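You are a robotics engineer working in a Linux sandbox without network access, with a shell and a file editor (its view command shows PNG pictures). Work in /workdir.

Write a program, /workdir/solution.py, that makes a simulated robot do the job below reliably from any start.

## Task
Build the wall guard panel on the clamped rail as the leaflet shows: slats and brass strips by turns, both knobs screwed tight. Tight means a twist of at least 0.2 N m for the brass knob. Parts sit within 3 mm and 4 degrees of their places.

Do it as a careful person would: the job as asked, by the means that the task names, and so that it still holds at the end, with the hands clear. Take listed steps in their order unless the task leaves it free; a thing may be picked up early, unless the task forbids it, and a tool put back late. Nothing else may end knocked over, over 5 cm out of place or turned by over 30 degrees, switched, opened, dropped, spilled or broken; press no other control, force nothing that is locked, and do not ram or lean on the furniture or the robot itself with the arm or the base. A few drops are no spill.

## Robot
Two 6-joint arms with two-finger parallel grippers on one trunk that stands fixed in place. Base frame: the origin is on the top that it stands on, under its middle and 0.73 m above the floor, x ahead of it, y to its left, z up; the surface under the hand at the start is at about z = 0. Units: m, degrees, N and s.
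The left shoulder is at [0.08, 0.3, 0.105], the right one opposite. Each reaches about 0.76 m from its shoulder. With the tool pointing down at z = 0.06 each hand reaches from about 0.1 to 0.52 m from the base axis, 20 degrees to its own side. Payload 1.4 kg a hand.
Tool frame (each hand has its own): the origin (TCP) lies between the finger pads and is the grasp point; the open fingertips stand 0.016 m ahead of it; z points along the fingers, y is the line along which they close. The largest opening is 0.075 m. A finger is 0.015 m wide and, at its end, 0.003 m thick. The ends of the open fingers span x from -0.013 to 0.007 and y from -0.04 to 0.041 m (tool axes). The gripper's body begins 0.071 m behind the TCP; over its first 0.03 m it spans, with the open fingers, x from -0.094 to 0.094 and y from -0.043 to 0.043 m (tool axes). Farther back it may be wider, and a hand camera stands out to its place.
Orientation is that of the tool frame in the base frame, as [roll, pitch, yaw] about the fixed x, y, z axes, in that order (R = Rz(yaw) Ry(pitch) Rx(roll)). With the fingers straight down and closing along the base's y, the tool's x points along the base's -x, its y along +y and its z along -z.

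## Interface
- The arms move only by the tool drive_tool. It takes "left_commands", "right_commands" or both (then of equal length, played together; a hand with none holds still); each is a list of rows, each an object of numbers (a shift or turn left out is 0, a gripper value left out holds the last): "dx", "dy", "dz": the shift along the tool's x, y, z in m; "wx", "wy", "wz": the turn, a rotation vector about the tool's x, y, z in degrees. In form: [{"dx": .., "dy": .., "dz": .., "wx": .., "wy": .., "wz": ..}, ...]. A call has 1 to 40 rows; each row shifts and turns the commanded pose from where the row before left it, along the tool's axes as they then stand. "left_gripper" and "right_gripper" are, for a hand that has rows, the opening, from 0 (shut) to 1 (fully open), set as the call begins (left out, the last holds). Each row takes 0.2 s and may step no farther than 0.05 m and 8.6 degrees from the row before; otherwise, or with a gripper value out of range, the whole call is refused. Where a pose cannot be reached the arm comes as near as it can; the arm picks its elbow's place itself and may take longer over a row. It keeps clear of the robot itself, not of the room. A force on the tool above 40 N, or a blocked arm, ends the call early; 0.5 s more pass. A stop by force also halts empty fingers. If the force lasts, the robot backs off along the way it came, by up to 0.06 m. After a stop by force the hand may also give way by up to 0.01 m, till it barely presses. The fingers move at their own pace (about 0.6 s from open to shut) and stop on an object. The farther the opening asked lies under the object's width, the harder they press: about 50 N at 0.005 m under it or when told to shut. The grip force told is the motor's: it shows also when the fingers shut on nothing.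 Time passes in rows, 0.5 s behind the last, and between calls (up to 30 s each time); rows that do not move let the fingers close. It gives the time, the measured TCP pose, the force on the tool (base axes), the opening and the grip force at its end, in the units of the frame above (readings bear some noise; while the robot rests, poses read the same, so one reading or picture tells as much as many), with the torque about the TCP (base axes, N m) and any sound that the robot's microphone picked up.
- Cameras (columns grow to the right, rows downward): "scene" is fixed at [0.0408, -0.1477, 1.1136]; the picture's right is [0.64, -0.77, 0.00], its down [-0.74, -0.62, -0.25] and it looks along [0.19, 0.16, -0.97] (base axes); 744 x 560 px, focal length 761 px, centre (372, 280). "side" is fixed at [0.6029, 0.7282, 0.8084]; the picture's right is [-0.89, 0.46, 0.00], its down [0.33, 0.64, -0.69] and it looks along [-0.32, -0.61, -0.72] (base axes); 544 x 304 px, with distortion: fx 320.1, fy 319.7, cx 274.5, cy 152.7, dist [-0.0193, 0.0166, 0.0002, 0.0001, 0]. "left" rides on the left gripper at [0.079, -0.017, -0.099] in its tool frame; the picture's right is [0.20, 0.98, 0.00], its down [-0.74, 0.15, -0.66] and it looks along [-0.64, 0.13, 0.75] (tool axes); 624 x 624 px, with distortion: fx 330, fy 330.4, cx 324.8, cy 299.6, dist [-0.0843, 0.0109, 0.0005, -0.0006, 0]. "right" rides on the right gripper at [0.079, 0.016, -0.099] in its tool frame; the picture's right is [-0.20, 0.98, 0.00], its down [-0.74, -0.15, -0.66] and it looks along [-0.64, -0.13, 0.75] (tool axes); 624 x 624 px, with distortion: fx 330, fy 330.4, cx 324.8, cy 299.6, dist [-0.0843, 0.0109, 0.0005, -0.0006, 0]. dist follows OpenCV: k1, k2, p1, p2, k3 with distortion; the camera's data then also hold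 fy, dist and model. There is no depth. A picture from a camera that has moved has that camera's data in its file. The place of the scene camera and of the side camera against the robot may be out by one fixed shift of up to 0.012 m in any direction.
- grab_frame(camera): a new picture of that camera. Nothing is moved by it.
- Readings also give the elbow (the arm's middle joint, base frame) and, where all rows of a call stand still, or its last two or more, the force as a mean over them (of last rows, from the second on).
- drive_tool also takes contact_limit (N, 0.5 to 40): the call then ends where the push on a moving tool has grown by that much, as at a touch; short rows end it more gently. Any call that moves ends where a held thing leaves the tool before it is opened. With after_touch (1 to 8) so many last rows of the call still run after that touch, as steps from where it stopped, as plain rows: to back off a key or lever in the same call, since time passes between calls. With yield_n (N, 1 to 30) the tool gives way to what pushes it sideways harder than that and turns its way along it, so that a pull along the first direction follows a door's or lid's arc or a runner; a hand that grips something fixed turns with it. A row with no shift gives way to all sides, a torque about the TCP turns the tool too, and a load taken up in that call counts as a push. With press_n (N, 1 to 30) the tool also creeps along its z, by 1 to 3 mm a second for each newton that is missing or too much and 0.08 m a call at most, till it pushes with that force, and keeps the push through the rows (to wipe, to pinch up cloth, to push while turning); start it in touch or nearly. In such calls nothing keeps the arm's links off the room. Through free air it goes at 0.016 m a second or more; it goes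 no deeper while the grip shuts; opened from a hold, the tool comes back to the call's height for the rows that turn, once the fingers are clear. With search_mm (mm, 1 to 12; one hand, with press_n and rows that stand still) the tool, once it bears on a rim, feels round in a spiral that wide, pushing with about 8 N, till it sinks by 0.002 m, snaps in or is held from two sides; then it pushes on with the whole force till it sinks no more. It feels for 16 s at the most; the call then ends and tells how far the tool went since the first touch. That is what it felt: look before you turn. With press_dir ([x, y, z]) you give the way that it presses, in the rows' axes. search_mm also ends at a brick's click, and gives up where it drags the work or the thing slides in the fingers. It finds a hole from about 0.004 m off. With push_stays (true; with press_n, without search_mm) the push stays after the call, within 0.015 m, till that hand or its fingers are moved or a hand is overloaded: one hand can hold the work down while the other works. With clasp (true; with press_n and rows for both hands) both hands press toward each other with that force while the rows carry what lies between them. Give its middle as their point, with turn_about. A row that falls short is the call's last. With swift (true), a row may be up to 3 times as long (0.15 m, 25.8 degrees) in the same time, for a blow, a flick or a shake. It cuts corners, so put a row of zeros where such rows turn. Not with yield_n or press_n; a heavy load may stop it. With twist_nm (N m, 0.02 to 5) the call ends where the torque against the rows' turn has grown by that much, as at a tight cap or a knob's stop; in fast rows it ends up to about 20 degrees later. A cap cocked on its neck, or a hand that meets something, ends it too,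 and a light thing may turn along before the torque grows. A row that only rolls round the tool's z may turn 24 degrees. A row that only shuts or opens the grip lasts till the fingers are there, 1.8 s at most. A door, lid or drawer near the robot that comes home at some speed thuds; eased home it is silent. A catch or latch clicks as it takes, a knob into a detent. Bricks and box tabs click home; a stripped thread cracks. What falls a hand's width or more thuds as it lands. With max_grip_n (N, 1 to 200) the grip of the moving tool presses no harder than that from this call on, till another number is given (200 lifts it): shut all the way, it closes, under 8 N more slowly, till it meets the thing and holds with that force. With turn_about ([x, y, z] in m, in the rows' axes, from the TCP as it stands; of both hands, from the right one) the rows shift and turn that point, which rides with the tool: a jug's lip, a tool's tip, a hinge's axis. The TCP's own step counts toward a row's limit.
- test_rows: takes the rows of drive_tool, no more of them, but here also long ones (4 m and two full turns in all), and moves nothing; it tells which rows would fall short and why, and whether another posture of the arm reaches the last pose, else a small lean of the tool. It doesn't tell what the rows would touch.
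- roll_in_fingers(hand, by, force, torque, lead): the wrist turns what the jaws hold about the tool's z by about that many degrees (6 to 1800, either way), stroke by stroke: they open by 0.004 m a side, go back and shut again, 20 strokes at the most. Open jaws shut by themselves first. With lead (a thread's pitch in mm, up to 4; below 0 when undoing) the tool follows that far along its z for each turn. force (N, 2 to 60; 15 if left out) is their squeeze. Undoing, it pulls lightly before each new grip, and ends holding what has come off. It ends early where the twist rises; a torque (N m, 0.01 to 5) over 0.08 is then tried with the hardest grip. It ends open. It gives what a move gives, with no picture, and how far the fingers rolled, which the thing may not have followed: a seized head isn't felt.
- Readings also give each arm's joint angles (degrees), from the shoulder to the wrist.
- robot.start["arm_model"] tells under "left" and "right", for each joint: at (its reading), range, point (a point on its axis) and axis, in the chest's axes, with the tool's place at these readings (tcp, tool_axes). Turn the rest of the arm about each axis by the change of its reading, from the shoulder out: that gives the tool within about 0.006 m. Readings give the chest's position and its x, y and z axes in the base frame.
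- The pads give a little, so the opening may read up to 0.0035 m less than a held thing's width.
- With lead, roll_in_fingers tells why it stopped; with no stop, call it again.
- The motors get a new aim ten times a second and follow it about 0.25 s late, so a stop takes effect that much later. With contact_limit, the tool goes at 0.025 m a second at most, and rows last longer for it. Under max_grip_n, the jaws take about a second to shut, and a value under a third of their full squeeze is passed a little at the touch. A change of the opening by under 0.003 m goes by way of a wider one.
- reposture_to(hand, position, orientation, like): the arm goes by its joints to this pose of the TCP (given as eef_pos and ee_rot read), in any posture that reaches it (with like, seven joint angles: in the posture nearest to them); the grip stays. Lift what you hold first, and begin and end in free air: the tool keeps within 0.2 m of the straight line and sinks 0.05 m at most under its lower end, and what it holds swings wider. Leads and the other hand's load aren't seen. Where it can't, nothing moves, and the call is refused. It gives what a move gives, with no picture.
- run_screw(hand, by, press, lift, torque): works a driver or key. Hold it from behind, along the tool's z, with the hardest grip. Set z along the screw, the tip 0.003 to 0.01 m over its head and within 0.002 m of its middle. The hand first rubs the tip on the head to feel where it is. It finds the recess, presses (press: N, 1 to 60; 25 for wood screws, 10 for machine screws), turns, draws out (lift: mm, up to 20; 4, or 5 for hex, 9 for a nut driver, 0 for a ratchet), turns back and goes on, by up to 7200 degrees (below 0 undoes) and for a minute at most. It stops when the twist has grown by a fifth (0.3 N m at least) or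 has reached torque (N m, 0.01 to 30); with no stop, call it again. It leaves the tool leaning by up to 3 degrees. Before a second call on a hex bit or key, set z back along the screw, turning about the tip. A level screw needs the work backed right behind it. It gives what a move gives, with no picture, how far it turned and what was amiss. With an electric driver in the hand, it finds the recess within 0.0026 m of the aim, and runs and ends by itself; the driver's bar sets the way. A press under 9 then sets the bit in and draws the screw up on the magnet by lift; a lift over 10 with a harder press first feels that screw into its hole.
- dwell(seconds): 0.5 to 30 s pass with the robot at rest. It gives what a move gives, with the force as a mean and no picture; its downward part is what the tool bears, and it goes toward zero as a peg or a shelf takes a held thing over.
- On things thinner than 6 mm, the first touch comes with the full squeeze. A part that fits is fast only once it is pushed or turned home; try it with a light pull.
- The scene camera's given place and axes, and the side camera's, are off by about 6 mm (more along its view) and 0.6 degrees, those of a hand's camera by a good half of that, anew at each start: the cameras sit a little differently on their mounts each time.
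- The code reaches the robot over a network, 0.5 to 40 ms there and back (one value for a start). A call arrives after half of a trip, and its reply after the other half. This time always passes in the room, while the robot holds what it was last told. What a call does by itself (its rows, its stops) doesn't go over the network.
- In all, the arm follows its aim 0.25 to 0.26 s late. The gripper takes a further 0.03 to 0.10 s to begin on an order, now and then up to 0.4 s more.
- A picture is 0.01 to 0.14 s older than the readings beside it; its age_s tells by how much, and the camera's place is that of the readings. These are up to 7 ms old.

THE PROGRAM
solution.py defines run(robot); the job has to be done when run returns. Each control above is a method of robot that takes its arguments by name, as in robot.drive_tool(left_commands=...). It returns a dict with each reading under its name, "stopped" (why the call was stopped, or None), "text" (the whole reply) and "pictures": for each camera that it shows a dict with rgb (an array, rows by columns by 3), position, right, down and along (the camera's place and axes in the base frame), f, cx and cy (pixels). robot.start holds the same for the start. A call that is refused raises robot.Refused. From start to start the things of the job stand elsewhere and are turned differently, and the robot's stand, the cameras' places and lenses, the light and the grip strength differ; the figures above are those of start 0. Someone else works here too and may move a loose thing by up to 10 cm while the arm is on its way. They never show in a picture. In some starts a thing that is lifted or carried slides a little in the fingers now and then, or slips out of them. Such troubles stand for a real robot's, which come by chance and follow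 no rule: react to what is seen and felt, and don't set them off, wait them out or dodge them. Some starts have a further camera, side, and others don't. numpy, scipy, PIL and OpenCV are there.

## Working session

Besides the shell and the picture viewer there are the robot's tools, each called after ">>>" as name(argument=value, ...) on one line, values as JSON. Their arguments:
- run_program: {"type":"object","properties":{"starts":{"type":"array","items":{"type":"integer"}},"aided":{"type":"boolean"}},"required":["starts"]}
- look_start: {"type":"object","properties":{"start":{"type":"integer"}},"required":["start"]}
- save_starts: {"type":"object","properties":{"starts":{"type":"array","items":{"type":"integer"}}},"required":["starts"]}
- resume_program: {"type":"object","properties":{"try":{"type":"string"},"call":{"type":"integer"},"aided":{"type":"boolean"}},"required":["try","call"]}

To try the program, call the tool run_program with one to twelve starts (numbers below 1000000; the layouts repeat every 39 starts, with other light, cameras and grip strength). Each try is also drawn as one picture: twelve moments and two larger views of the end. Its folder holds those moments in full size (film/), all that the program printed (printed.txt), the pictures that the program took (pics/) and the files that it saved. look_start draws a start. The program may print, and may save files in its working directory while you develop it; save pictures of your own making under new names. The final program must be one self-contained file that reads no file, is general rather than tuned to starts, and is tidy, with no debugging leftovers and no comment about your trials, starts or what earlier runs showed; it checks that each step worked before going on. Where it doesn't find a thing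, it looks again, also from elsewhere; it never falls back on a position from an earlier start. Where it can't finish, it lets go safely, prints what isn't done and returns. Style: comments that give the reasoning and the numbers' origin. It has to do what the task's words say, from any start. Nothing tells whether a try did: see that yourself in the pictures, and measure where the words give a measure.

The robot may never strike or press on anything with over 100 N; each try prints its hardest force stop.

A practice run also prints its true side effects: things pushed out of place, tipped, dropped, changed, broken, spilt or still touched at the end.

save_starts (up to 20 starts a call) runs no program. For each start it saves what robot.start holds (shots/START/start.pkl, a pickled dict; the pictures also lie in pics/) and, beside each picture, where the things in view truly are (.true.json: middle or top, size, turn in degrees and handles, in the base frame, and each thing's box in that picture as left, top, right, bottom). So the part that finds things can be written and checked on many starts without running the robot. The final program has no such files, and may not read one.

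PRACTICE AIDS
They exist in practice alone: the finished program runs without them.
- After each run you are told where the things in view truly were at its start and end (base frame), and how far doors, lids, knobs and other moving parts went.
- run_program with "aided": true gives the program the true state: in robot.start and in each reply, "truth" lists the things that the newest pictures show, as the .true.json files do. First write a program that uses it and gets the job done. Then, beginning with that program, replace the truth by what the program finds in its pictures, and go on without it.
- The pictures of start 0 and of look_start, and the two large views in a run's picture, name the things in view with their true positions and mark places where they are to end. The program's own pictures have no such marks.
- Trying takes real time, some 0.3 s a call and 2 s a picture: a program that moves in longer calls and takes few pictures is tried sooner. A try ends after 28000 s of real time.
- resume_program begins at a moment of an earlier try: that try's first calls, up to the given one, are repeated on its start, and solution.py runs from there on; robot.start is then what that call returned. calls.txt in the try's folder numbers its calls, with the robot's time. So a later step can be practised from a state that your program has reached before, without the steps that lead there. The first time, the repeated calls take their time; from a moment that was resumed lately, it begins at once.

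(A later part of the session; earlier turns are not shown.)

```bash
cd /workdir; cat src/10_base.py src/40_arm.py
```

```text
"""Builds the wall guard panel on the clamped rail, in the leaflet's order: two stiles, slats and
brass strips by turns, the top rail, two knobs.

The fits are about a millimetre, while the arms' readings are off by millimetres and degrees. So
the program first calibrates arms and cameras on the clamped rail, finds the loose parts, and then
measures each part once more before it is taken, in the hand before it goes in, and in its place.
All measuring is one operation: shapes of known size are aligned with the edges in the pictures.

Units are m, rad, N and s. A pose is a 4 x 4 matrix; a small change of pose is a rotation vector
about the pose's own origin followed by a shift, both in the base's axes.
"""
from contextlib import suppress

import cv2
import numpy as np
from scipy import linalg, ndimage, sparse
from scipy.spatial import ConvexHull
from scipy.spatial.distance import cdist
from scipy.spatial.transform import Rotation

MM = 0.001
DEG = np.pi / 180
RANDOM = np.random.default_rng(0)


class Setback(Exception):
    """A step did not work out; the text says how."""


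class NoWay(Setback):
    """The arm has not moved, because it found no way."""


class Slipped(Setback):
    """The fingers have lost their hold."""


class NotSeen(Setback):
    """The pictures do not show a part where it should be."""


# ---------------------------------------------------------------------------------------- poses

def pose(axes, origin):
    """Pose(s) from rotation matrices and positions."""
    axes, origin = np.asarray(axes, float), np.asarray(origin, float)
    result = np.zeros(np.broadcast_shapes(axes.shape[:-2], origin.shape[:-1]) + (4, 4))
    result[..., :3, :3], result[..., :3, 3], result[..., 3, 3] = axes, origin, 1
    return result


def shift(x=0.0, y=0.0, z=0.0):
    return pose(np.eye(3), np.stack(np.broadcast_arrays(x, y, z), -1))


def spin(axis, angle):
    """Turn(s) about 'x', 'y' or 'z'."""
    i, j = {'x': (1, 2), 'y': (2, 0), 'z': (0, 1)}[axis]
    result = np.tile(np.eye(4), np.shape(angle) + (1, 1))
    result[..., i, i] = result[..., j, j] = np.cos(angle)
    result[..., j, i] = np.sin(angle)
    result[..., i, j] = -np.sin(angle)
    return result


def inv(T):
    axes = np.swapaxes(T[..., :3, :3], -1, -2)
    return pose(axes, -(axes @ T[..., :3, 3:])[..., 0])


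def apply(T, points):
    """Points (n, 3) carried by pose(s) T."""
    return points @ np.swapaxes(T[..., :3, :3], -1, -2) + T[..., None, :3, 3]


def nudge(T, change):
    change = np.asarray(change, float)
    return pose(Rotation.from_rotvec(change[..., :3]).as_matrix() @ T[..., :3, :3],
                T[..., :3, 3] + change[..., 3:])


def offset(T, start):
    """The change that leads from start to T."""
    turned = T[..., :3, :3] @ np.swapaxes(start[..., :3, :3], -1, -2)
    return np.concatenate([Rotation.from_matrix(turned).as_rotvec(), T[..., :3, 3] - start[..., :3, 3]], -1)


def between(start, end, step=5 * MM, angle=2 * DEG):
    """Poses on the straight way, the start left out."""
    change = offset(end, start)
    count = int(np.ceil(max(norm(change[3:]) / step, norm(change[:3]) / angle, 1)))
    return nudge(start, np.outer(np.arange(1, count + 1) / count, change))


def norm(vectors):
    return np.linalg.norm(vectors, axis=-1)


def unit(vectors):
    return vectors / norm(vectors)[..., None]


def grid(*axes):
    """All combinations of the values, one to a row."""
    return np.stack(np.meshgrid(*axes, indexing='ij'), -1).reshape(-1, len(axes))


def batches(values, size=100):
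    return [values[first:first + size] for first in range(0, len(values), size)]


def spread(turn, move):
    """Covariance of a change of pose from its standard deviations (one for all axes, or three)."""
    return np.diag(np.r_[np.broadcast_to(turn, 3), np.broadcast_to(move, 3)] ** 2)


# ----------------------------------------------------------------------------------------- arms
# Joints, alike for both arms: swing about z; shoulder, elbow and wrist pitch; wrist yaw; roll.
# Lengths and ranges are those of robot.start["arm_model"].

LOWEST = np.array([-148, -88, 2, -88, -88, -118]) * DEG
HIGHEST = np.array([148, 118, 175, 88, 88, 118]) * DEG
SHOULDER, UPPER_ARM, FOREARM, ELBOW_CRANK, WRIST = 0.02, 0.264, 0.245, 0.06, 0.074
TOOL = shift(0.044, 0, 0.1663)      # the grasp point from the wrist's centre: it is off the roll axis
FULL_OPENING = 0.075


def links(q):
    """Poses of upper arm, forearm, wrist and tool, from the arm's mount."""
    upper = spin('z', q[..., 0]) @ shift(SHOULDER) @ spin('y', q[..., 1])
    fore = upper @ shift(z=UPPER_ARM) @ spin('y', q[..., 2])
    wrist = fore @ shift(-ELBOW_CRANK, 0, FOREARM) @ spin('y', q[..., 3])
    tool = wrist @ shift(z=WRIST) @ spin('x', q[..., 4]) @ spin('z', q[..., 5]) @ TOOL
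    return np.stack([upper, fore, wrist, tool], -3)


def joints(T):
    """Joint angles for tool poses seen from the mount (elbow up); the arm is stretched where it is too short."""
    centre = (T @ inv(TOOL))[..., :3, 3]
    swing = np.arctan2(centre[..., 1], centre[..., 0])
    axes = spin('z', -swing) @ T
    pitch = np.arctan2(axes[..., 0, 2], axes[..., 2, 2])
    out = np.hypot(centre[..., 0], centre[..., 1]) - SHOULDER - WRIST * np.sin(pitch)
    up = centre[..., 2] - WRIST * np.cos(pitch)
    fore = np.hypot(FOREARM, ELBOW_CRANK)
    cosine = (out ** 2 + up ** 2 - UPPER_ARM ** 2 - fore ** 2) / (2 * UPPER_ARM * fore)
    bend = np.arccos(np.clip(cosine, -1, 1))
    shoulder = np.arctan2(out, up) - np.arctan2(fore * np.sin(bend), UPPER_ARM + fore * np.cos(bend))
    elbow = bend + np.arctan2(ELBOW_CRANK, FOREARM)
    return np.stack([swing, shoulder, elbow, (pitch - shoulder - elbow + np.pi) % (2 * np.pi) - np.pi,
                     -np.arcsin(np.clip(axes[..., 1, 2], -1, 1)), np.arctan2(axes[..., 1, 0], axes[..., 1, 1])], -1)


def jacobian(q):
    """For each joint (rows): its axis, and how fast a turn about it moves the tool. Also the tool's position."""
    upper, fore, wrist, tool = np.moveaxis(links(q)[..., :3, :], -3, 0)
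    centre, tip = tool @ inv(TOOL)[:, 3], tool[..., 3]
    axes = np.stack([0 * tip + [0, 0, 1], upper[..., 1], upper[..., 1], upper[..., 1], wrist[..., 0], tool[..., 2]], -2)
    points = np.stack([0 * tip, upper[..., 3], fore[..., 3], wrist[..., 3], centre, centre], -2)
    return np.concatenate([axes, np.cross(axes, tip[..., None, :] - points)], -1), tip


def sag(q):
    """What the joints give beyond their readings under the arm's weight: the shoulder and the wrist's yaw
    fall through their play, and the wrist bends. Torques (N m) are estimates from the links' sizes; play
    and give were measured with the hand cameras."""
    fore = q[..., 1] + q[..., 2]
    hand = fore + q[..., 3]
    yaw = 0.48 * np.sin(q[..., 4]) * np.cos(hand)
    wrist = (1.07 + 0.48 * np.cos(q[..., 4])) * np.sin(hand) - 0.23 * np.cos(hand)
    elbow = wrist + 4.93 * np.sin(fore) - 1.44 * np.cos(fore)
    shoulder = elbow + 8.5 * np.sin(q[..., 1])
    return DEG * np.stack([0 * yaw, 0.3 * np.tanh(shoulder / 0.2) + 0.02 * shoulder, 0.02 * elbow, 0.2 * wrist,
                           0.1 * np.tanh(yaw / 0.05) + 0.2 * yaw, 0 * yaw], -1)


def joint_room(q):
    """How far the joints are from their ends, and from the two places where a small step of the tool takes a
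    large one of theirs: the stretched elbow (14 degrees), and the wrist over the swing axis."""
    pitches = np.cumsum(q[..., 1:4], -1)
    out = SHOULDER + np.sin(pitches) @ [UPPER_ARM, FOREARM, WRIST] - ELBOW_CRANK * np.cos(pitches[..., 1])
    return np.min([np.minimum(q - LOWEST, HIGHEST - q).min(-1), (q[..., 2] - 24 * DEG) / 2, (out - 0.045) / 0.25], 0)


def row_of_balls(start, end, radius, count):
    return np.c_[np.linspace(start, end, count), np.full(count, radius)] * MM


def carry(T, balls):
    centres = apply(T, balls[..., :3])
    return np.concatenate([centres, np.broadcast_to(balls[..., 3:], centres.shape[:-1] + (1,))], -1)


def finger_balls():
    """One finger with its pad at y = 0: a wedge that widens and thickens towards the gripper's body."""
    rows = []
    for z, back, radius in ((13.5, -8, 2), (10, -10, 2), (5, -12, 2.5), (-1, -15, 3), (-8, -18, 4), (-17, -23, 5.5),
                            (-28, -28, 7), (-42, -36, 9), (-60, -76, 13)):
        front = 9 - radius
        rows.append(row_of_balls((back, radius, z), (front, radius, z), radius, int((front - back) / 1.7 / radius) + 2))
    return np.concatenate(rows)


# The arm as balls (x, y, z, radius) in the frames of its links, drawn over pictures of it with some room.
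ARM_BALLS = [row_of_balls((0, 0, 60), (0, 0, 264), 48, 6),
             np.r_[row_of_balls((0, 0, 0), (-55, 0, 45), 50, 3), row_of_balls((-60, 0, 90), (-60, 0, 245), 42, 5)],
             np.r_[row_of_balls((-55, 0, 20), (-55, 0, 74), 42, 3), row_of_balls((0, 0, 30), (0, 0, 74), 40, 2)]]
HAND_BALLS = np.concatenate([row_of_balls((x, -33, -81), (x, 33, -81), 12, 5) for x in (-8, -80)]
                            + [row_of_balls((-26, y, -83), (-62, y, -83), 14, 3) for y in (-31, 31)]
                            + [row_of_balls((-44, 0, -100), (-44, 0, -166), 36, 4)])
FINGER_BALLS = finger_balls()
# The left camera on its stalk; its housing is a cube of 20 mm.
CAMERA_BALLS = np.r_[row_of_balls((-5, 0, -120), (86, -18, -110), 7, 9), np.array([[86, -18, -110, 17]]) * MM]
WRIST_ON, ARM_COUNT, FINGER_COUNT = sum(map(len, ARM_BALLS[:2])), sum(map(len, ARM_BALLS)), 2 * len(FINGER_BALLS)
SEEN_BY_ITSELF = slice(ARM_COUNT, -len(CAMERA_BALLS))       # the balls of an arm that can show in its own camera
MAST_BALLS = np.r_[row_of_balls((0, 0, 0), (0, 0, 0), 55, 1), row_of_balls((0, 0, 50), (0, 0, 500), 31, 19)]
# The robot's fixed parts, with the berth that the robot itself keeps from them (as test_rows tells).
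MAST = Body(column('mast', (53, 64), (35, 114), (19, 1100)), np.eye(4))
STANDS = [Body(kind, shift(0.06, y)) for y in (0.3, -0.3) for kind in
          (column('shoulder', (68, 130), (50, 170)), furniture('foot', ((-40, 40), (-104, 104), (0, 12)), ((-48, 48), (-92, 92), (0, 50))))]
# What the shoulders' housings sweep as they swing: a part may lie under one, but cannot be lifted there.
HUBS = [Body(column('hub', (95, 110)), shift(0.06, y, 0.05)) for y in (0.3, -0.3)]


class HandCamera(Camera):
    """A camera on a gripper. Its errors are the whole arm's: the joints' zeros (6) are not the true ones, the arm
    acts as if its mount were turned and shifted (6), and the camera has its own seat on the gripper (6)."""

    def __init__(self, name, picture, mount, angles):
        super().__init__(name, picture)
        self.mount, self.seat, self.sample = mount, inv(mount @ links(angles)[3]) @ self.given, picture
        self.errors = np.zeros(18)
        # Wrist zeros make up most of the data sheet's 2 to 6 degrees. In the start pose the grasp point is
        # read right to a few millimetres all the same, which ties the mount's shift to them.
        doubt = linalg.block_diag(spread(0.6 * DEG, 3.5 * DEG), spread(0.8 * DEG, 30 * MM), spread(0.4 * DEG, 4 * MM))
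        tips = links(np.array([self.posture(angles, step) for step in 1e-5 * np.eye(19, 18)]))[:, 3, :3, 3]
        slopes = (tips[:18] - tips[18]).T / 1e-5
        self.doubt = doubt - doubt @ slopes.T @ np.linalg.solve(slopes @ doubt @ slopes.T + np.eye(3) * (3 * MM) ** 2, slopes @ doubt)

    @staticmethod
    def posture(angles, errors):
        """The true joint angles when they are read so. Pictures from all over the bench fit best if the joints
        take up the mount's error in a single linear step, with a damping of 0.01."""
        slopes, tip = jacobian(angles)
        push = slopes[..., :3] @ errors[6:9, None] + slopes[..., 3:] @ (np.cross(errors[6:9], tip) + errors[9:12])[..., None]
        return angles + errors[:6] + np.linalg.solve(slopes @ np.swapaxes(slopes, -1, -2) + 0.01 ** 2 * np.eye(6), push)[..., 0]

    def scatter(self, slopes):
        """Play in the joints, most of it in those that no weight holds to one side."""
        play = slopes[:, :6] * np.array([0.13, 0.05, 0.05, 0.05, 0.08, 0.1]) * DEG
        return play @ play.T + spread(0.07 * DEG, 0.4 * MM)

    def true_seat(self, errors):
        return nudge(self.seat, errors[12:])

    def blank_view(self, hand):
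        """A view that only serves to tell what would be shown past these balls (in the tool's frame)."""
        view = View(self, self.sample)
        view.T = self.true_seat(self.errors)
        view.hide(hand)
        return view

    def angles(self, given):
        """What the joints read when the camera's place is given so."""
        return joints(inv(self.mount) @ given @ inv(self.seat))

    def locate(self, given, errors):
        q = self.posture(self.angles(given), errors)
        return self.mount @ links(q + sag(q))[3] @ self.true_seat(errors)


class Arm:
    """One arm. Joint angles and poses are the true ones, as far as the calibration goes; only the angles that
    it reads and those that it aims at are in the robot's own terms."""

    FRICTION = np.array([0.11, 0.18, 0.17, 0.17, 0.2, 0.17]) * DEG      # how far a moving joint trails its aim
    # A joint's true angle draws away from its reading by 0.1 rad/s at most, as series of pictures show.
    DRIFT = 0.08

    def __init__(self, robot, name):
        self.robot, self.name, self.side = robot, name, 1 if name == 'left' else -1
        self.mount = shift(0.06, 0.3 * self.side, 0.105)
        self.read(robot.start)
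        self.camera = HandCamera(name, robot.start['pictures'][name], self.mount, self.angles)
        self.aim = self.angles          # what the motors were last told
        self.load = None                # the part in the fingers
        self.hold = np.eye(4)           # its pose in the tool's frame
        self.droop = np.zeros(6)        # what the aim must lead the joints by against the weight
        self.drag = np.zeros(6)         # which way each joint last moved, from -1 to 1

    def read(self, reply):
        axes = Rotation.from_euler('xyz', reply[self.name + '_ee_rot'], degrees=True).as_matrix()
        self.angles = joints(inv(self.mount) @ pose(axes, reply[self.name + '_eef_pos']))
        self.opening, self.joint_readings = reply[self.name + '_grip_width'], reply[self.name + '_joint angles']
        self.force, self.torque = (np.array(reply[self.name + '_wrist_' + what]) for what in ('force', 'torque'))
        self.reply = reply  # dev

    def posture(self, angles):
        return self.camera.posture(angles, self.camera.errors)

    @property
    def q(self):
        return self.posture(self.angles)

    def believed(self, q, rounds=4):
        """What the joints read in these postures, found step by step. Also the room that this leaves: where the steps
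        stay large, or shrink by less than half, the arm is close to no longer following its aim."""
        angles, steps = q - self.camera.errors[:6], []
        for _ in range(rounds):
            step = q - self.posture(angles)
            angles, steps = angles + step, steps + [norm(step)]
        return angles, np.minimum(6 * (3 * DEG - steps[-1]), 50 * DEG * (0.55 - steps[-1] / (steps[-2] + 1e-6)))

    def links(self, q):
        return self.mount @ links(q + sag(q))

    def tool(self, q=None):
        return self.links(self.q if q is None else q)[..., 3, :, :]

    def solve(self, T):
        q = joints(inv(self.mount) @ T)
        return q - sag(q)

    def leeway(self, q):
        """Room for the joints: the true ones have their stops, and the robot has limits for those that it believes in."""
        room = np.array(joint_room(q))
        near = room > 0
        if near.any():
            angles, left = self.believed(q[near])
            room[near] = np.min([room[near], joint_room(angles), left], 0)
        return room

    def mirror(self, degrees):
        """A posture that is given for the left arm."""
        return np.array(degrees) * DEG * [self.side, 1, 1, 1, self.side, self.side]

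    def hand(self, T, opening):
        """Balls that cover the gripper at the tool's pose(s): both fingers, its body, and the camera on its stalk."""
        balls = np.r_[FINGER_BALLS, FINGER_BALLS * [1, -1, 1, 1], HAND_BALLS, CAMERA_BALLS * [1, self.side, 1, 1]]
        apart = np.repeat([0.5, -0.5, 0], [len(FINGER_BALLS), len(FINGER_BALLS), len(balls) - FINGER_COUNT])
        balls = carry(T, balls)
        balls[..., :3] += (np.asarray(opening)[..., None] * T[..., :3, 1])[..., None, :] * apart[:, None]
        return balls

    def balls(self, q=None, opening=None):
        """Balls that cover the whole arm, from the shoulder out."""
        frames = self.links(self.q if q is None else q)
        return np.concatenate([carry(frames[..., k, :, :], balls) for k, balls in enumerate(ARM_BALLS)]
                              + [self.hand(frames[..., 3, :, :], self.opening if opening is None else opening)], -2)

    def berth(self, q=None, opening=None):
        """Balls that the other arm keeps off: around this one, and around where the robot believes it to be."""
        q = self.q if q is None else q
        balls = self.balls(np.stack([q, self.believed(q)[0]]), opening)
        balls[..., :ARM_COUNT, 3] += 14 * MM        # the robot's own margins, as test_rows tells
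        balls[..., ARM_COUNT:, 3] += 6 * MM
        return np.concatenate([balls[..., :ARM_COUNT, :], balls[..., ARM_COUNT::2, :]], -2).reshape(-1, 4)

    def drive(self, aims):
        """Sends the motors through these aims, one row each. Returns why they stopped short, or None."""
        for batch in batches(np.clip(aims, LOWEST + 0.2 * DEG, HIGHEST - 0.2 * DEG), 40):
            poses = links(np.r_[[self.aim], batch])[:, 3]
            changes = offset(inv(poses[:-1]) @ poses[1:], np.eye(4)) / [DEG, DEG, DEG, 1, 1, 1]
            rows = [dict(zip(('wx', 'wy', 'wz', 'dx', 'dy', 'dz'), change.tolist())) for change in changes]
            reply = self.robot.drive_tool(**{self.name + '_commands': rows})
            self.read(reply)
            self.aim = self.angles if reply['stopped'] else batch[-1]
            if reply['stopped']:
                return reply['stopped']
            if 'out of reach' in reply['text']:
                self.relax()
                return 'the robot keeps it off its own body'
        return None

    def relax(self):
        """Makes the present pose the aim. Rows count from the aim, so it has to be known, even where the robot
        has changed it to keep clear of itself."""
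        self.aim, self.droop = self.angles, np.zeros(6)
        T = self.mount @ links(self.aim)[3]
        with suppress(self.robot.Refused):
            self.read(self.robot.reposture_to(hand=self.name, position=T[:3, 3].tolist(), like=self.joint_readings,
                                              orientation=Rotation.from_matrix(T[:3, :3]).as_euler('xyz', degrees=True).tolist()))

    def follow(self, way, speed, free=True, creep=0.15 * MM):
        """Goes through these joint angles with the tool at that speed (m/s) at most. The aim leads each joint by
        its friction and its droop. After a free move, what is still amiss is put down to the droop."""
        way = np.r_[[self.q], way]
        fine = np.concatenate([way[:1]] + [np.linspace(a, b, int(np.abs(b - a).max() / (0.5 * DEG)) + 2)[1:]
                                           for a, b in zip(way, way[1:])])
        goals, aims = self.believed(fine, 8)[0], [self.aim]
        if np.abs(self.posture(goals) - fine).max() > 3 * DEG:
            raise NoWay(f'the {self.name} arm cannot be steered there')
        for step, goal in zip(np.diff(fine, axis=0), goals[1:]):
            self.drag = np.clip(self.drag + step / (0.3 * DEG), -1, 1)
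            aims.append(goal + self.droop + self.FRICTION * self.drag)
        aims = np.array(aims)
        # A row lasts 0.2 s and may turn 8.6 degrees; turns count as the way of a point 0.2 m out.
        poses, stride = links(aims)[:, 3], min(0.2 * speed, 0.2 * 8 * DEG)
        change = offset(poses[1:], poses[:-1])
        steps = np.max([norm(change[:, 3:]), 0.2 * norm(change[:, :3]), 0.2 * np.abs(np.diff(aims, axis=0)).max(1),
                        np.abs(np.diff(fine - goals, axis=0)).max(1) * stride / (0.2 * self.DRIFT)], 0)
        length = np.r_[0, np.cumsum(steps + 1e-9)]
        # The arm trembles the more the faster it goes, so the last rows shrink to a creep.
        left = np.r_[0, np.cumsum(np.minimum(stride, creep * 1.7 ** np.minimum(np.arange(2000), 20)))]
        left = left[:max(np.searchsorted(left, length[-1]), 3) + 1]
        ticks = length[-1] * (1 - left[-2::-1] / left[-1])
        stopped = self.drive(np.stack([np.interp(ticks, length, angles) for angles in aims.T], 1))
        # An arm that still trails at the end of a long move may be called blocked, though nothing pushes it.
        if stopped and not ('blocked' in stopped and norm(self.force) < 6 and np.abs(way[-1] - self.q).max() < 4 * DEG):
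            raise (Slipped if 'left the tool' in stopped else Setback)(f'the {self.name} arm: {stopped}')
        if free and not stopped:
            self.droop = 0.5 * (self.droop + self.aim - self.FRICTION * self.drag - self.angles)
            if np.abs(self.droop).max() > 2.6 * DEG:        # twice what weight explains
                note('RELAX', self.droop[:3] / DEG * MM, self.droop[3:] / DEG * MM)
                self.relax()

    def glide(self, poses, speed=0.06, free=True):
        """Takes the tool through these poses on straight lines."""
        poses = [self.tool()] + list(poses)
        way = self.solve(np.concatenate([between(a, b) for a, b in zip(poses, poses[1:])]))
        if self.leeway(way).min() < min(self.leeway(way[:1])[0], 0) - 2 * DEG:
            raise NoWay(f'the {self.name} arm cannot reach that far')
        self.follow(way, speed, free)

    def home_in(self, T, across, height, points=np.zeros((1, 3))):
        """Repeats a free move until these points of the tool's frame are so near to where the pose T puts them."""
        for _ in range(6):
            self.glide([T])
            miss = apply(self.tool(), points) - apply(T, points)
            if norm(miss / [across, across, height]).max() < 1:
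                return
        if norm(miss).max() > 6 * MM:
            raise Setback(f'something holds the {self.name} arm back')

    def twist(self, point):
        """The torque on the resting hand about the vertical through this point, counterclockwise from above."""
        self.read(self.robot.dwell(seconds=1))
        return self.torque[2] + np.cross(self.tool()[:3, 3] - point, self.force)[2]

    def grip(self, opening, force=200):
        """Sets the fingers; the arm's aim stays."""
        reply = self.robot.drive_tool(**{self.name + '_commands': [{'dx': 0.0}] * 2, self.name + '_gripper': opening / FULL_OPENING},
                                      max_grip_n=force)
        self.read(reply)
        if reply['stopped']:
            self.aim = self.angles
```

```bash
cd /workdir; cat src/70_job.py
```

```text
# ------------------------------------------------------------------------------- handling a part

PAD_GIVE = 0.85 * MM        # what the opening reads less than the width of a gripped part


def spiral(count):
    """Shifts (x, y) that spread evenly from the aim outward, about as far apart as a hole has play."""
    steps = np.arange(count)
    return 0.9 * MM * np.sqrt(steps)[:, None] * np.c_[np.cos(2.4 * steps), np.sin(2.4 * steps)]     # the golden angle


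class Hands(Tactics):
    """Carries out a plan."""

    # Between the pads a part can slide, and turn about the line of closing, far more than anything else.
    # Only one that is held by its very edge can also roll. Covariances in the tool's axes, the likeliest first.
    IN_FINGERS = [spread(np.array(turn) * DEG, np.array(move) * MM) for turn, move in
                  (([0.7, 4, 0.7], [4, 1.5, 4]), ([0.3, 12, 0.3], [12, 1.5, 12]), ([4, 4, 4], [6, 3, 6]))]

    def post_observer(self, plan):
        """Puts the idle arm where it is out of the way and sees the part as it goes in."""
        arm, route = plan.arm, plan.route
        points = apply(route.poses[0], route.marks)
        hover = arm.solve(route.poses[0] @ plan.grasp)
        eye = (arm.tool(hover) @ arm.camera.seat)[:3, 3]
        known = np.diag(np.array([4, 4, 1.5]) ** -2.0) / MM ** 2 + 0.1 * sightlines(eye, points)
        busy = np.concatenate([arm.berth(plan.postures(), plan.opening),
                               carry(np.r_[route.poses, [plan.part.T]], ball_chain(plan.part.kind)).reshape(-1, 4)])
        observer = self.other(arm)
        self.go_past_other(observer, self.vantages(observer, points, known, busy, arm.balls(hover, plan.width)))

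    def take(self, plan):
        """Checks from just above that the part is still there, and grips it. Returns whether it holds it."""
        arm, part = plan.arm, plan.part
        arm.grip(plan.opening)
        self.go_past_other(arm, plan.postures()[:1])
        before, views = part.T, [self.picture(arm.camera)]
        seen = self.measure(part, views, spread([0.3 * DEG, 0.3 * DEG, 1.5 * DEG], [2 * MM, 2 * MM, 0.5 * MM]))
        note('take', plan, part.detail, offset(part.T, before), views)
        if not seen or norm(part.T[:3, 3] - before[:3, 3]) > 6 * MM:
            raise Setback(f'the {part.kind.name} is not where it was')
        learn(views)
        poses = pick_poses(part.T @ plan.grasp)
        arm.glide(poses[:2])
        arm.home_in(poses[2], MM, 1.5 * MM)
        arm.grip(0)
        note('grip', arm)
        arm.load, arm.hold, plan.origin = part, inv(arm.tool()) @ part.T, part.T
        width = arm.opening + PAD_GIVE
        if abs(width - plan.width) < (MM if part.kind is STRIP else 3 * MM):
            return True
        self.let_go(arm, max(width, plan.width))
        if part.kind is not STRIP or abs(width + plan.width - 2 * STRIP.half[1:].sum()) > MM:
            raise Setback(f'the fingers do not find the {part.kind.name}')
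        part.T = part.T @ spin('x', 90 * DEG)       # it lies on its other face
        return False

    def bring(self, arm, T):
        """Takes the load to a roomy place near the pose T and measures it there. If it has slid on the way,
        it is somewhere else than planned, and has to go on around things once more."""
        for _ in range(3):
            hold = arm.hold
            tool, carried = T @ inv(hold), carry(hold, ball_chain(arm.load.kind))
            ways = [arm.solve(np.r_[[start], between(start, tool)]) for start in
                    shift([0, -0.025, -0.035, 0, 0], 0, [0.03, 0.025, 0, 0.015, 0]) @ tool]
            gaps = [(self.space(arm).clearance(way, arm.opening, carried), way[0]) for way in ways if arm.leeway(way).min() > 0]
            gaps.sort(key=lambda pair: -pair[0][0])
            self.go_past_other(arm, [goal for gap, goal in gaps if gap.min() > min(gap[-1] - MM, 3 * MM)])
            self.measure_load(arm)
            if norm(apply(arm.hold, arm.load.kind.corners) - apply(hold, arm.load.kind.corners)).max() < 0.012:
                return

    def measure_load(self, arm):
        """Finds how the part sits in the fingers, from the hand's own camera and the others."""
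        views = [self.picture(camera) for camera in (arm.camera, self.other(arm).camera, self.fixed[0])]
        part, tool = arm.load, arm.tool()
        for part.T in tool @ spin('y', np.array([0, 22, -22, 44, -44]) * DEG) @ arm.hold:
            to_part = linalg.block_diag(tool[:3, :3], tool[:3, :3])
            to_part[3:, :3] = np.cross(tool[:3, :3].T, part.T[:3, 3] - tool[:3, 3]).T
            seen = self.measure(part, views, *[to_part @ doubt @ to_part.T for doubt in self.IN_FINGERS])
            note('load', arm, part.detail, offset(part.T, tool @ arm.hold), views)
            if seen:
                arm.hold = inv(tool) @ part.T
                return
        part.T = tool @ arm.hold
        raise NotSeen(f'the {part.kind.name} is not seen in the fingers')

    def check_hold(self, plan):
        """If the part has slid in the fingers, the hand has another way to go, and that has to be free too."""
        arm, slid = plan.arm, offset(inv(plan.arm.hold), plan.grasp)
        if norm(slid[:3]) > 5 * DEG or norm(slid[3:]) > 5 * MM:
            q = arm.solve(plan.route.poses[:plan.last + 1] @ inv(arm.hold))
            if arm.leeway(q).min() < 0 or self.space(arm).clearance(q, plan.width + 3 * MM).min() < -1.5 * MM:
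                raise Setback(f'the {plan.part.kind.name} has slid in the fingers')

    def line_up(self, arm, T, marks):
        """Moves and measures by turns until the marks of the held part are where the pose T puts them."""
        miss = np.inf
        for _ in range(5):
            arm.home_in(T @ inv(arm.hold), 0.6 * MM, 2.5 * MM, apply(arm.hold, marks))
            if miss < 3 * MM:       # a correction so small needs no further look
                return
            self.measure_load(arm)
            miss = norm((apply(arm.load.T, marks) - apply(T, marks)) * [1, 1, 0.5]).max()
            note('lined', apply(arm.load.T, marks) - apply(T, marks))

    def enter(self, arm, route, aside):
        """Takes the part through the route's gates, aiming so far aside. The wrist is soft, so a mark that
        misses its hole just stays up on the rim. Returns whether all went in."""
        start, poses = 0, shift(*aside) @ route.poses
        for number, gate in enumerate(route.gates):
            self.line_up(arm, poses[start], route.marks[number:])
            for T in poses[start + 1:gate + 1]:
                arm.glide([T @ inv(arm.hold)], 0.02, free=False)
                note('entry', offset(arm.tool(), T @ inv(arm.hold)), arm)
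            self.measure_load(arm)
            miss = route.miss(arm.load.T, gate)[:None if gate == route.gates[-1] else 1]
            note('in', miss)
            if norm(miss[:, :2]).max() > 4.5 * MM or miss[:, 2].max() > 6 * MM:
                return False
            start = gate
        return True

    def lower(self, arm, plan):
        """Takes the part down its guides, in steps that grow while it follows. Where it hangs, it is lifted a
        little and tried a bit to one side, since the wrist is too soft to slide it under load. Returns
        whether it is far enough down to be let go."""
        route = plan.route

        def height(number):
            return route.miss(arm.tool() @ arm.hold, number)[:, 2].max()

        if arm.load.kind is STILE:
            arm.grip(0, 7)      # held lightly, it can swivel in the fingers instead of wedging on the rod
        stride, stalls, lever = 0.012, 0, max(arm.load.kind.half[0], 0.04)
        while stalls < 7 and (left := height(plan.last)) > (7 if stalls else 3) * MM:
            aside = RANDOM.uniform(-2.5, 2.5, 6) * MM * [0, 0, 1 / lever, 1, 1, 0] * (stalls > 0)
            heights = [left + 2 * MM] * (stalls > 0) + [max(left - stride, -2 * MM)]
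            arm.glide(shift(z=heights) @ nudge(route.poses[plan.last], aside) @ inv(arm.hold), 0.04, free=False)
            note('down', offset(arm.tool(), shift(z=heights[-1]) @ route.poses[plan.last] @ inv(arm.hold)), arm, height(plan.last) / MM + 0.04, stalls)
            follows = left - height(plan.last) > 0.3 * min(stride, left)
            stride, stalls = (min(1.6 * stride, 0.03), 0) if follows else (0.012, stalls + 1)
            if stalls == 2:     # an end that has stayed up on a rim turns the part in the fingers
                self.measure_load(arm)
                if not route.guides(arm.load.T):
                    return False
        return stalls < 7 or height(route.gates[-1]) < -4 * MM

    def insert(self, arm, plan):
        """Tries until the part goes in, each time a little more beside the aim, in case that is off."""
        route = plan.route
        for attempt, aside in enumerate(np.r_[spiral(1), spiral(6)]):
            inside = attempt == 0 and route.guides(arm.load.T)
            if (inside or self.enter(arm, route, aside)) and self.lower(arm, plan):
                return
            arm.grip(0)
            arm.glide([route.poses[0] @ inv(arm.hold)], 0.03, free=False)
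        raise Setback(f'the {arm.load.kind.name} does not go in')

    def start_thread(self, arm, route):
        """Sets the knob on the rod's tip and turns it under a light push, until a light pull shows that it is
        fast. The soft wrist makes 1 to 3 N of the push, and 6 N of the pull."""
        for attempt, aside in enumerate(spiral(9)):
            poses = shift(*aside) @ route.poses
            self.line_up(arm, poses[0], route.marks)
            tools = shift(z=-(7 + attempt) * MM) @ poses[1:] @ inv(arm.hold)
            arm.glide(tools[:1], 0.02, free=False)
            note('tip', offset(arm.tool(), tools[0]), arm)
            arm.glide(tools[1:], 0.06, free=False)
            note('turn', offset(arm.tool(), tools[-1]), arm)
            low = arm.tool()
            arm.glide([shift(z=0.012) @ low], 0.02, free=False)
            note('pull', offset(arm.tool(), low), arm)
            if arm.tool()[2, 3] - low[2, 3] < 6 * MM:
                arm.glide([low], 0.02, free=False)
                return
            arm.glide([shift(z=0.012) @ poses[0] @ inv(arm.hold)])
        raise Setback('the knob does not take the thread')

    def set_down(self, arm, T):
        arm.home_in(shift(z=5 * MM) @ T @ inv(arm.hold), 1.5 * MM, 3 * MM)
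        arm.glide([T @ inv(arm.hold)], 0.02, free=False)
        note('set', offset(arm.tool(), T @ inv(arm.hold)), arm)

    def let_go(self, arm, width):
        """Opens the fingers as far as there is room, and draws the hand away, straight back or straight up.
        The part may stay where it was held, as on the lower finger of a level hand, and must not be taken along."""
        tool, space = arm.tool(), self.space(arm)
        openings = width + np.array([10, 7, 3.5]) * MM
        arm.grip(openings[np.argmax(np.minimum(space.clearance(np.tile(arm.q, (3, 1)), openings), MM))])
        if arm.load:
            space.bodies.append(Body(arm.load.kind, tool @ arm.hold))
        arm.load = None
        ends = np.r_[tool @ shift(z=[-0.05, -0.03, -0.016]), shift(z=[max(0.04, 0.195 - tool[2, 3]), 0.03]) @ tool]
        ways = [arm.solve(between(tool, end)) for end in ends]
        gaps = [space.clearance(way, arm.opening) - (arm.leeway(way).min() < -DEG) for way in ways]
        with suppress(NoWay):
            arm.glide([ends[np.argmax([4 * gap.min() + gap[-1] for gap in gaps])]], 0.06)

    def release(self, plan):
        """Lets go, and looks whether the part is at the end of its route or has stayed higher up."""
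        arm, part, route = plan.arm, plan.part, plan.route
        places = [route.poses[-1], arm.tool() @ arm.hold]
        part.T, part.staged = places[0], True
        self.let_go(arm, plan.width)
        if isinstance(route, KnobRoute):        # the pull has shown where that is
            return
        views = [self.picture(camera) for camera in (arm.camera, self.other(arm).camera)]
        for part.T in places:
            seen = self.measure(part, views, part.doubt(2 * MM, 2 * MM), part.doubt(6 * MM, 6 * MM))
            note('seat', arm, part.detail, offset(part.T, route.poses[-1]), views)
            if seen:
                return
        raise Setback(f'the {part.kind.name} is not seen where it was put')

    def carry_out(self, plan):
        arm, part, route = plan.arm, plan.part, plan.route
        self.post_observer(plan)
        if not self.take(plan):
            return
        if not route.guides(part.T):
            lifts = pick_poses(arm.tool())[3:]
            under_hub = gaps_around(carry(lifts[-1] @ arm.hold, ball_chain(part.kind)), HUBS).min() < 3 * MM
            arm.glide(lifts[:1] if under_hub else lifts)
            self.bring(arm, route.poses[0])
            self.check_hold(plan)
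        if isinstance(route, KnobRoute):
            self.start_thread(arm, route)
        elif route.builds:
            self.insert(arm, plan)
        else:
            self.set_down(arm, route.poses[-1])
        self.release(plan)

    def resting_place(self, arm, origin):
        """Where the load can be set down as it is now held: where it came from, or else on the nearest bare spot.
        If it has turned in the fingers so that the hand is in the way, it has to drop the last bit."""
        space = Space(arm, self.obstacles(arm.load))
        places = free_places(space, arm.load, self.jig)
        places = np.r_[[origin], places[np.argsort(norm(places[:, :3, 3] - arm.tool()[:3, 3]))]]
        for drop in np.array([0, 5, 12, 30, 70]) * MM:
            q = arm.solve(pick_poses(shift(z=drop) @ places @ inv(arm.hold)))
            for k in np.nonzero(arm.leeway(q).min(1) > 2 * DEG)[0][:200]:
                if space.clearance(q[k], arm.opening + 8 * MM).min() > 0:
                    return shift(z=drop) @ places[k]
        raise NoWay(f'the {arm.name} arm finds no place for the {arm.load.kind.name}')

    def free_hand(self, plan):
        """After a setback: sets the part down, unless it is in its guides or has slipped out."""
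        arm, part = plan.arm, plan.part
        arm.grip(0)
        with suppress(NoWay):
            self.park(self.other(arm))
        part.T = arm.tool() @ arm.hold
        if arm.opening < min(part.kind.half):
            part.T, arm.load = plan.origin, None
        elif not plan.route.guides(part.T):
            with suppress(NoWay):
                arm.glide([shift(z=0.015) @ arm.tool()], 0.03, free=False)
            with suppress(NotSeen):
                self.measure_load(arm)
            place = self.resting_place(arm, plan.origin)
            with suppress(NotSeen):
                self.bring(arm, shift(z=0.02) @ place)
            self.set_down(arm, place)
            part.T = place
        self.let_go(arm, arm.opening + PAD_GIVE)


# ------------------------------------------------------------------------------------- screwing

class Screwing(Hands):
    """No hand can point straight down at the height of the knobs, so they are turned by a leaning hand that
    swings round the rod, stroke by stroke."""

    OPEN = 2 * KNOB.half[0] + 12 * MM
    PITCH, STEP = 1.25 * MM, 4 * DEG
    # 0.2 N m is asked for, and the reading holds about 0.04 of the wrist's own friction. The pads slip at about
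    # 0.1 N m under a grip of 12 N, and at 0.5 under the hardest one, so they cannot strip the thread.
    LIGHT_GRIP, TIGHT, ENOUGH = 12, 0.38, 0.3

    def longest_stroke(self, knob, seat):
        """The arm, and its postures step by step along the longest clockwise stroke that it has room for."""
        options = []
        for arm in self.arms:
            for lean in np.array([30, 40, 50, 60]) * DEG:
                # The fingertips' lowest corners pass the rod by 3 mm, 3.5 mm above the rail.
                tools = (seat @ spin('z', np.arange(270 * DEG, -270 * DEG, -self.STEP)) @ shift(3 * MM, 0, 3.5 * MM)
                         @ spin('y', np.pi - lean) @ shift(-7 * MM, 0, -16 * MM))
                q = arm.solve(tools)
                free = (arm.leeway(q) > 6 * DEG) & (arm.leeway(arm.solve(shift(z=0.03) @ tools)) > 0)
                free[free] = Space(arm, self.obstacles(knob)).clearance(q[free], self.OPEN) > 0.5 * MM
                runs, count = ndimage.label(free)
                options += [((runs == k).sum() * self.STEP - lean, arm, q[runs == k]) for k in range(1, count + 1)]
        if not any(len(stroke) > 8 for _, _, stroke in options):
            raise NoWay('no hand has room to turn the knob')
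        return max(options, key=lambda option: option[0])[1:]

    def swing_back(self, arm, stroke):
        arm.grip(self.OPEN)
        arm.follow(stroke[norm(stroke - arm.q).argmin()::-1], 0.2, creep=4 * MM)

    def run_down(self, arm, stroke, distance):
        """Quick strokes with a light grip, enough to take the knob so far down its thread."""
        for _ in range(round(distance / self.PITCH * 2 * np.pi / (self.STEP * (len(stroke) - 1)))):
            arm.grip(0, self.LIGHT_GRIP)
            with suppress(Slipped):
                arm.follow(stroke[1:], 0.2, free=False, creep=4 * MM)
            self.swing_back(arm, stroke)

    def tighten(self, arm, stroke, seat):
        """One stroke with the hardest grip, a step at a time until the knob is tight. Returns the highest twist."""
        arm.grip(0)
        highest = 0
        for posture in stroke[1:]:
            with suppress(Slipped):
                arm.follow([posture], 0.02, free=False)
            highest = max(highest, arm.twist(seat[:3, 3]))
            note('tight', str(round(highest, 2)), arm)
            if highest > self.TIGHT:
                break
        self.swing_back(arm, stroke)
        return highest

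    def screw(self, knob):
        """Screws down a knob that is on its thread, until it is felt to be tight and seen to be on the rail."""
        seat = self.jig.T @ shift(0, np.sign((inv(self.jig.T) @ knob.T)[1, 3]) * ROD, RAIL_TOP)
        arm, stroke = self.longest_stroke(knob, seat)
        observer, tools = self.other(arm), arm.tool(stroke)
        busy = arm.berth(np.r_[stroke[::4], arm.solve(shift(z=0.03) @ tools[::4])], self.OPEN)
        self.go_past_other(observer, self.vantages(observer, knob.T[None, :3, 3], np.diag([1, 1, 0.05]) / MM ** 2, busy))
        arm.grip(self.OPEN)
        self.go_past_other(arm, arm.solve(shift(z=0.03) @ tools[:1]))
        down, twists = seat @ shift(z=KNOB.half[2]), [0]
        note('screw', arm, len(stroke) * 4 - 4, knob.T[:3, 3] - down[:3, 3])
        try:
            arm.home_in(tools[0], MM, 1.5 * MM)
            self.run_down(arm, stroke, knob.T[2, 3] - down[2, 3] - 2 * MM)
            # A weak grip may slip just short of the aim; then a second stroke has to confirm the first.
            while twists[-1] < self.TIGHT and min(twists[-2:]) < self.ENOUGH:
                if len(twists) > 6:
                    raise Setback('the knob does not get tight')
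                if len(twists) > 1 and twists[-1] < 0.2:
                    self.run_down(arm, stroke, MM)
                twists.append(self.tighten(arm, stroke, seat))
        finally:
            self.let_go(arm, 2 * KNOB.half[0])
        knob.T = down
        views = [self.picture(camera) for camera in (arm.camera, observer.camera)]
        doubt = spread(0.5 * DEG, [0.5 * MM, 0.5 * MM, 3 * MM])
        self.measure(knob, views, doubt, 9 * doubt)
        note('knob', knob.detail, knob.T[:3, 3] - down[:3, 3], views)
        if knob.T[2, 3] > down[2, 3] + 5 * MM:      # halfway to where it starts
            raise Setback('the knob is stuck above the rail')
        knob.T = down
        print(f'The {arm.name} hand has tightened a knob to {twists[-1]:.2f} N m.')


# -------------------------------------------------------------------------------------- the job

class Job(Screwing):
    """The steps of the leaflet."""

    def __init__(self, robot):
        super().__init__(robot)
        self.plan = None
        # A fit or a search with nothing to go on fails inside numpy, and is met like any other setback.
        self.troubles = Setback, robot.Refused, ValueError, IndexError

    def built(self, *kinds):
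        return [part for part in self.parts if part.built and part.kind in kinds]

    def next_step(self):
        """The kind of part that is due, and routes(arm), its ways in; None when the panel is finished."""
        def on_free_rods(kind, routes):
            taken = [np.sign((inv(self.jig.T) @ part.T)[1, 3]) for part in self.built(kind)]
            return kind, lambda arm: [route for side in (1, -1) if side not in taken for route in routes(self.jig, side)]

        bars = self.built(SLAT, STRIP)
        if len(self.built(STILE)) < KIT[STILE]:
            return on_free_rods(STILE, stile_routes)
        if len(bars) < KIT[SLAT] + KIT[STRIP]:
            kind, height = (SLAT, STRIP)[len(bars) % 2], FOOT + sum(2 * bar.kind.half[2] for bar in bars)
            return kind, lambda arm: bar_routes(self.jig, kind, height, arm.side)
        if not self.built(RAIL):
            return RAIL, lambda arm: rail_routes(self.jig, arm.side)
        if len(self.built(KNOB)) < KIT[KNOB]:
            return on_free_rods(KNOB, knob_routes)
        return None

    def advance(self, kind, routes):
        """Ticks the step off if its part is seen in its place; else makes the next move towards that."""
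        for part in self.loose(kind):
            if route := next((route for route in routes(self.arms[0]) if route.seats(part.T)), None):
                if kind is KNOB:
                    for knob in [part] + self.built(KNOB):      # pulling one end of the rail down may ease the other
                        self.screw(knob)
                else:
                    part.T = route.poses[-1]
                part.built = True
                if kind is STILE and self.missing():        # a stile that lay on its side may have hidden something
                    self.look_again()
                return
        if not self.loose(kind):
            raise Setback(f'no {kind.name} is found')
        for part in self.loose():
            level_out(part)
        self.plan = (self.rescue() if len(self.built(*KIT)) < 3 else None) or self.choose(kind, routes)
        if self.plan is None:
            raise Setback(f'there is no way to put a {kind.name} in')
        self.plan.part.mishaps.append((self.plan.arm, self.plan.grasp))     # struck out below if all goes well
        self.carry_out(self.plan)
        self.plan.part.mishaps, self.plan = [], None

    def recover(self):
        """Gets back to empty hands and to knowing where everything is. A part that slipped may be in its place."""
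        if self.plan and self.plan.arm.load:
            self.free_hand(self.plan)
        self.look_again([Body(self.plan.part.kind, self.plan.route.poses[-1])] if self.plan else [])
        self.plan = None

    def work(self):
        """Goes through the steps. After a setback, and whenever five moves in a row have got nowhere, it clears
        its hands and looks at everything again."""
        upset, fruitless = False, 0
        while fruitless < 14 and (step := self.next_step()):
            count = len(self.built(*KIT))
            try:
                if upset:
                    self.recover()
                    snapshot(self)  # dev
                self.advance(*step)
                snapshot(self)  # dev
                upset = False
            except self.troubles as trouble:
                print('Setback:', trouble)
                upset = True
                self.on_setback(trouble)  # dev
            fruitless = 0 if len(self.built(*KIT)) > count else fruitless + 1
            upset = upset or fruitless % 6 == 5

    def finish(self):
        """Leaves the hands empty and clear, and tells what is left to do."""
        for arm in self.arms:
            with suppress(*self.troubles):
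                if arm.load:
                    self.free_hand(self.plan)
            with suppress(*self.troubles):
                if arm.load:
                    self.let_go(arm, arm.opening + PAD_GIVE)
        with suppress(*self.troubles):
            if self.jig:
                self.park_both()
        left = [f'{count - len(self.built(kind))} x {kind.name}' for kind, count in KIT.items() if len(self.built(kind)) < count]
        print('Not done: ' + ', '.join(left) if left else 'The panel is built, and both knobs are tight.')


def run(robot):
    job = Job(robot)
    try:
        job.begin()
        job.work()
    except job.troubles as trouble:
        print('Setback:', trouble)
    job.finish()
```

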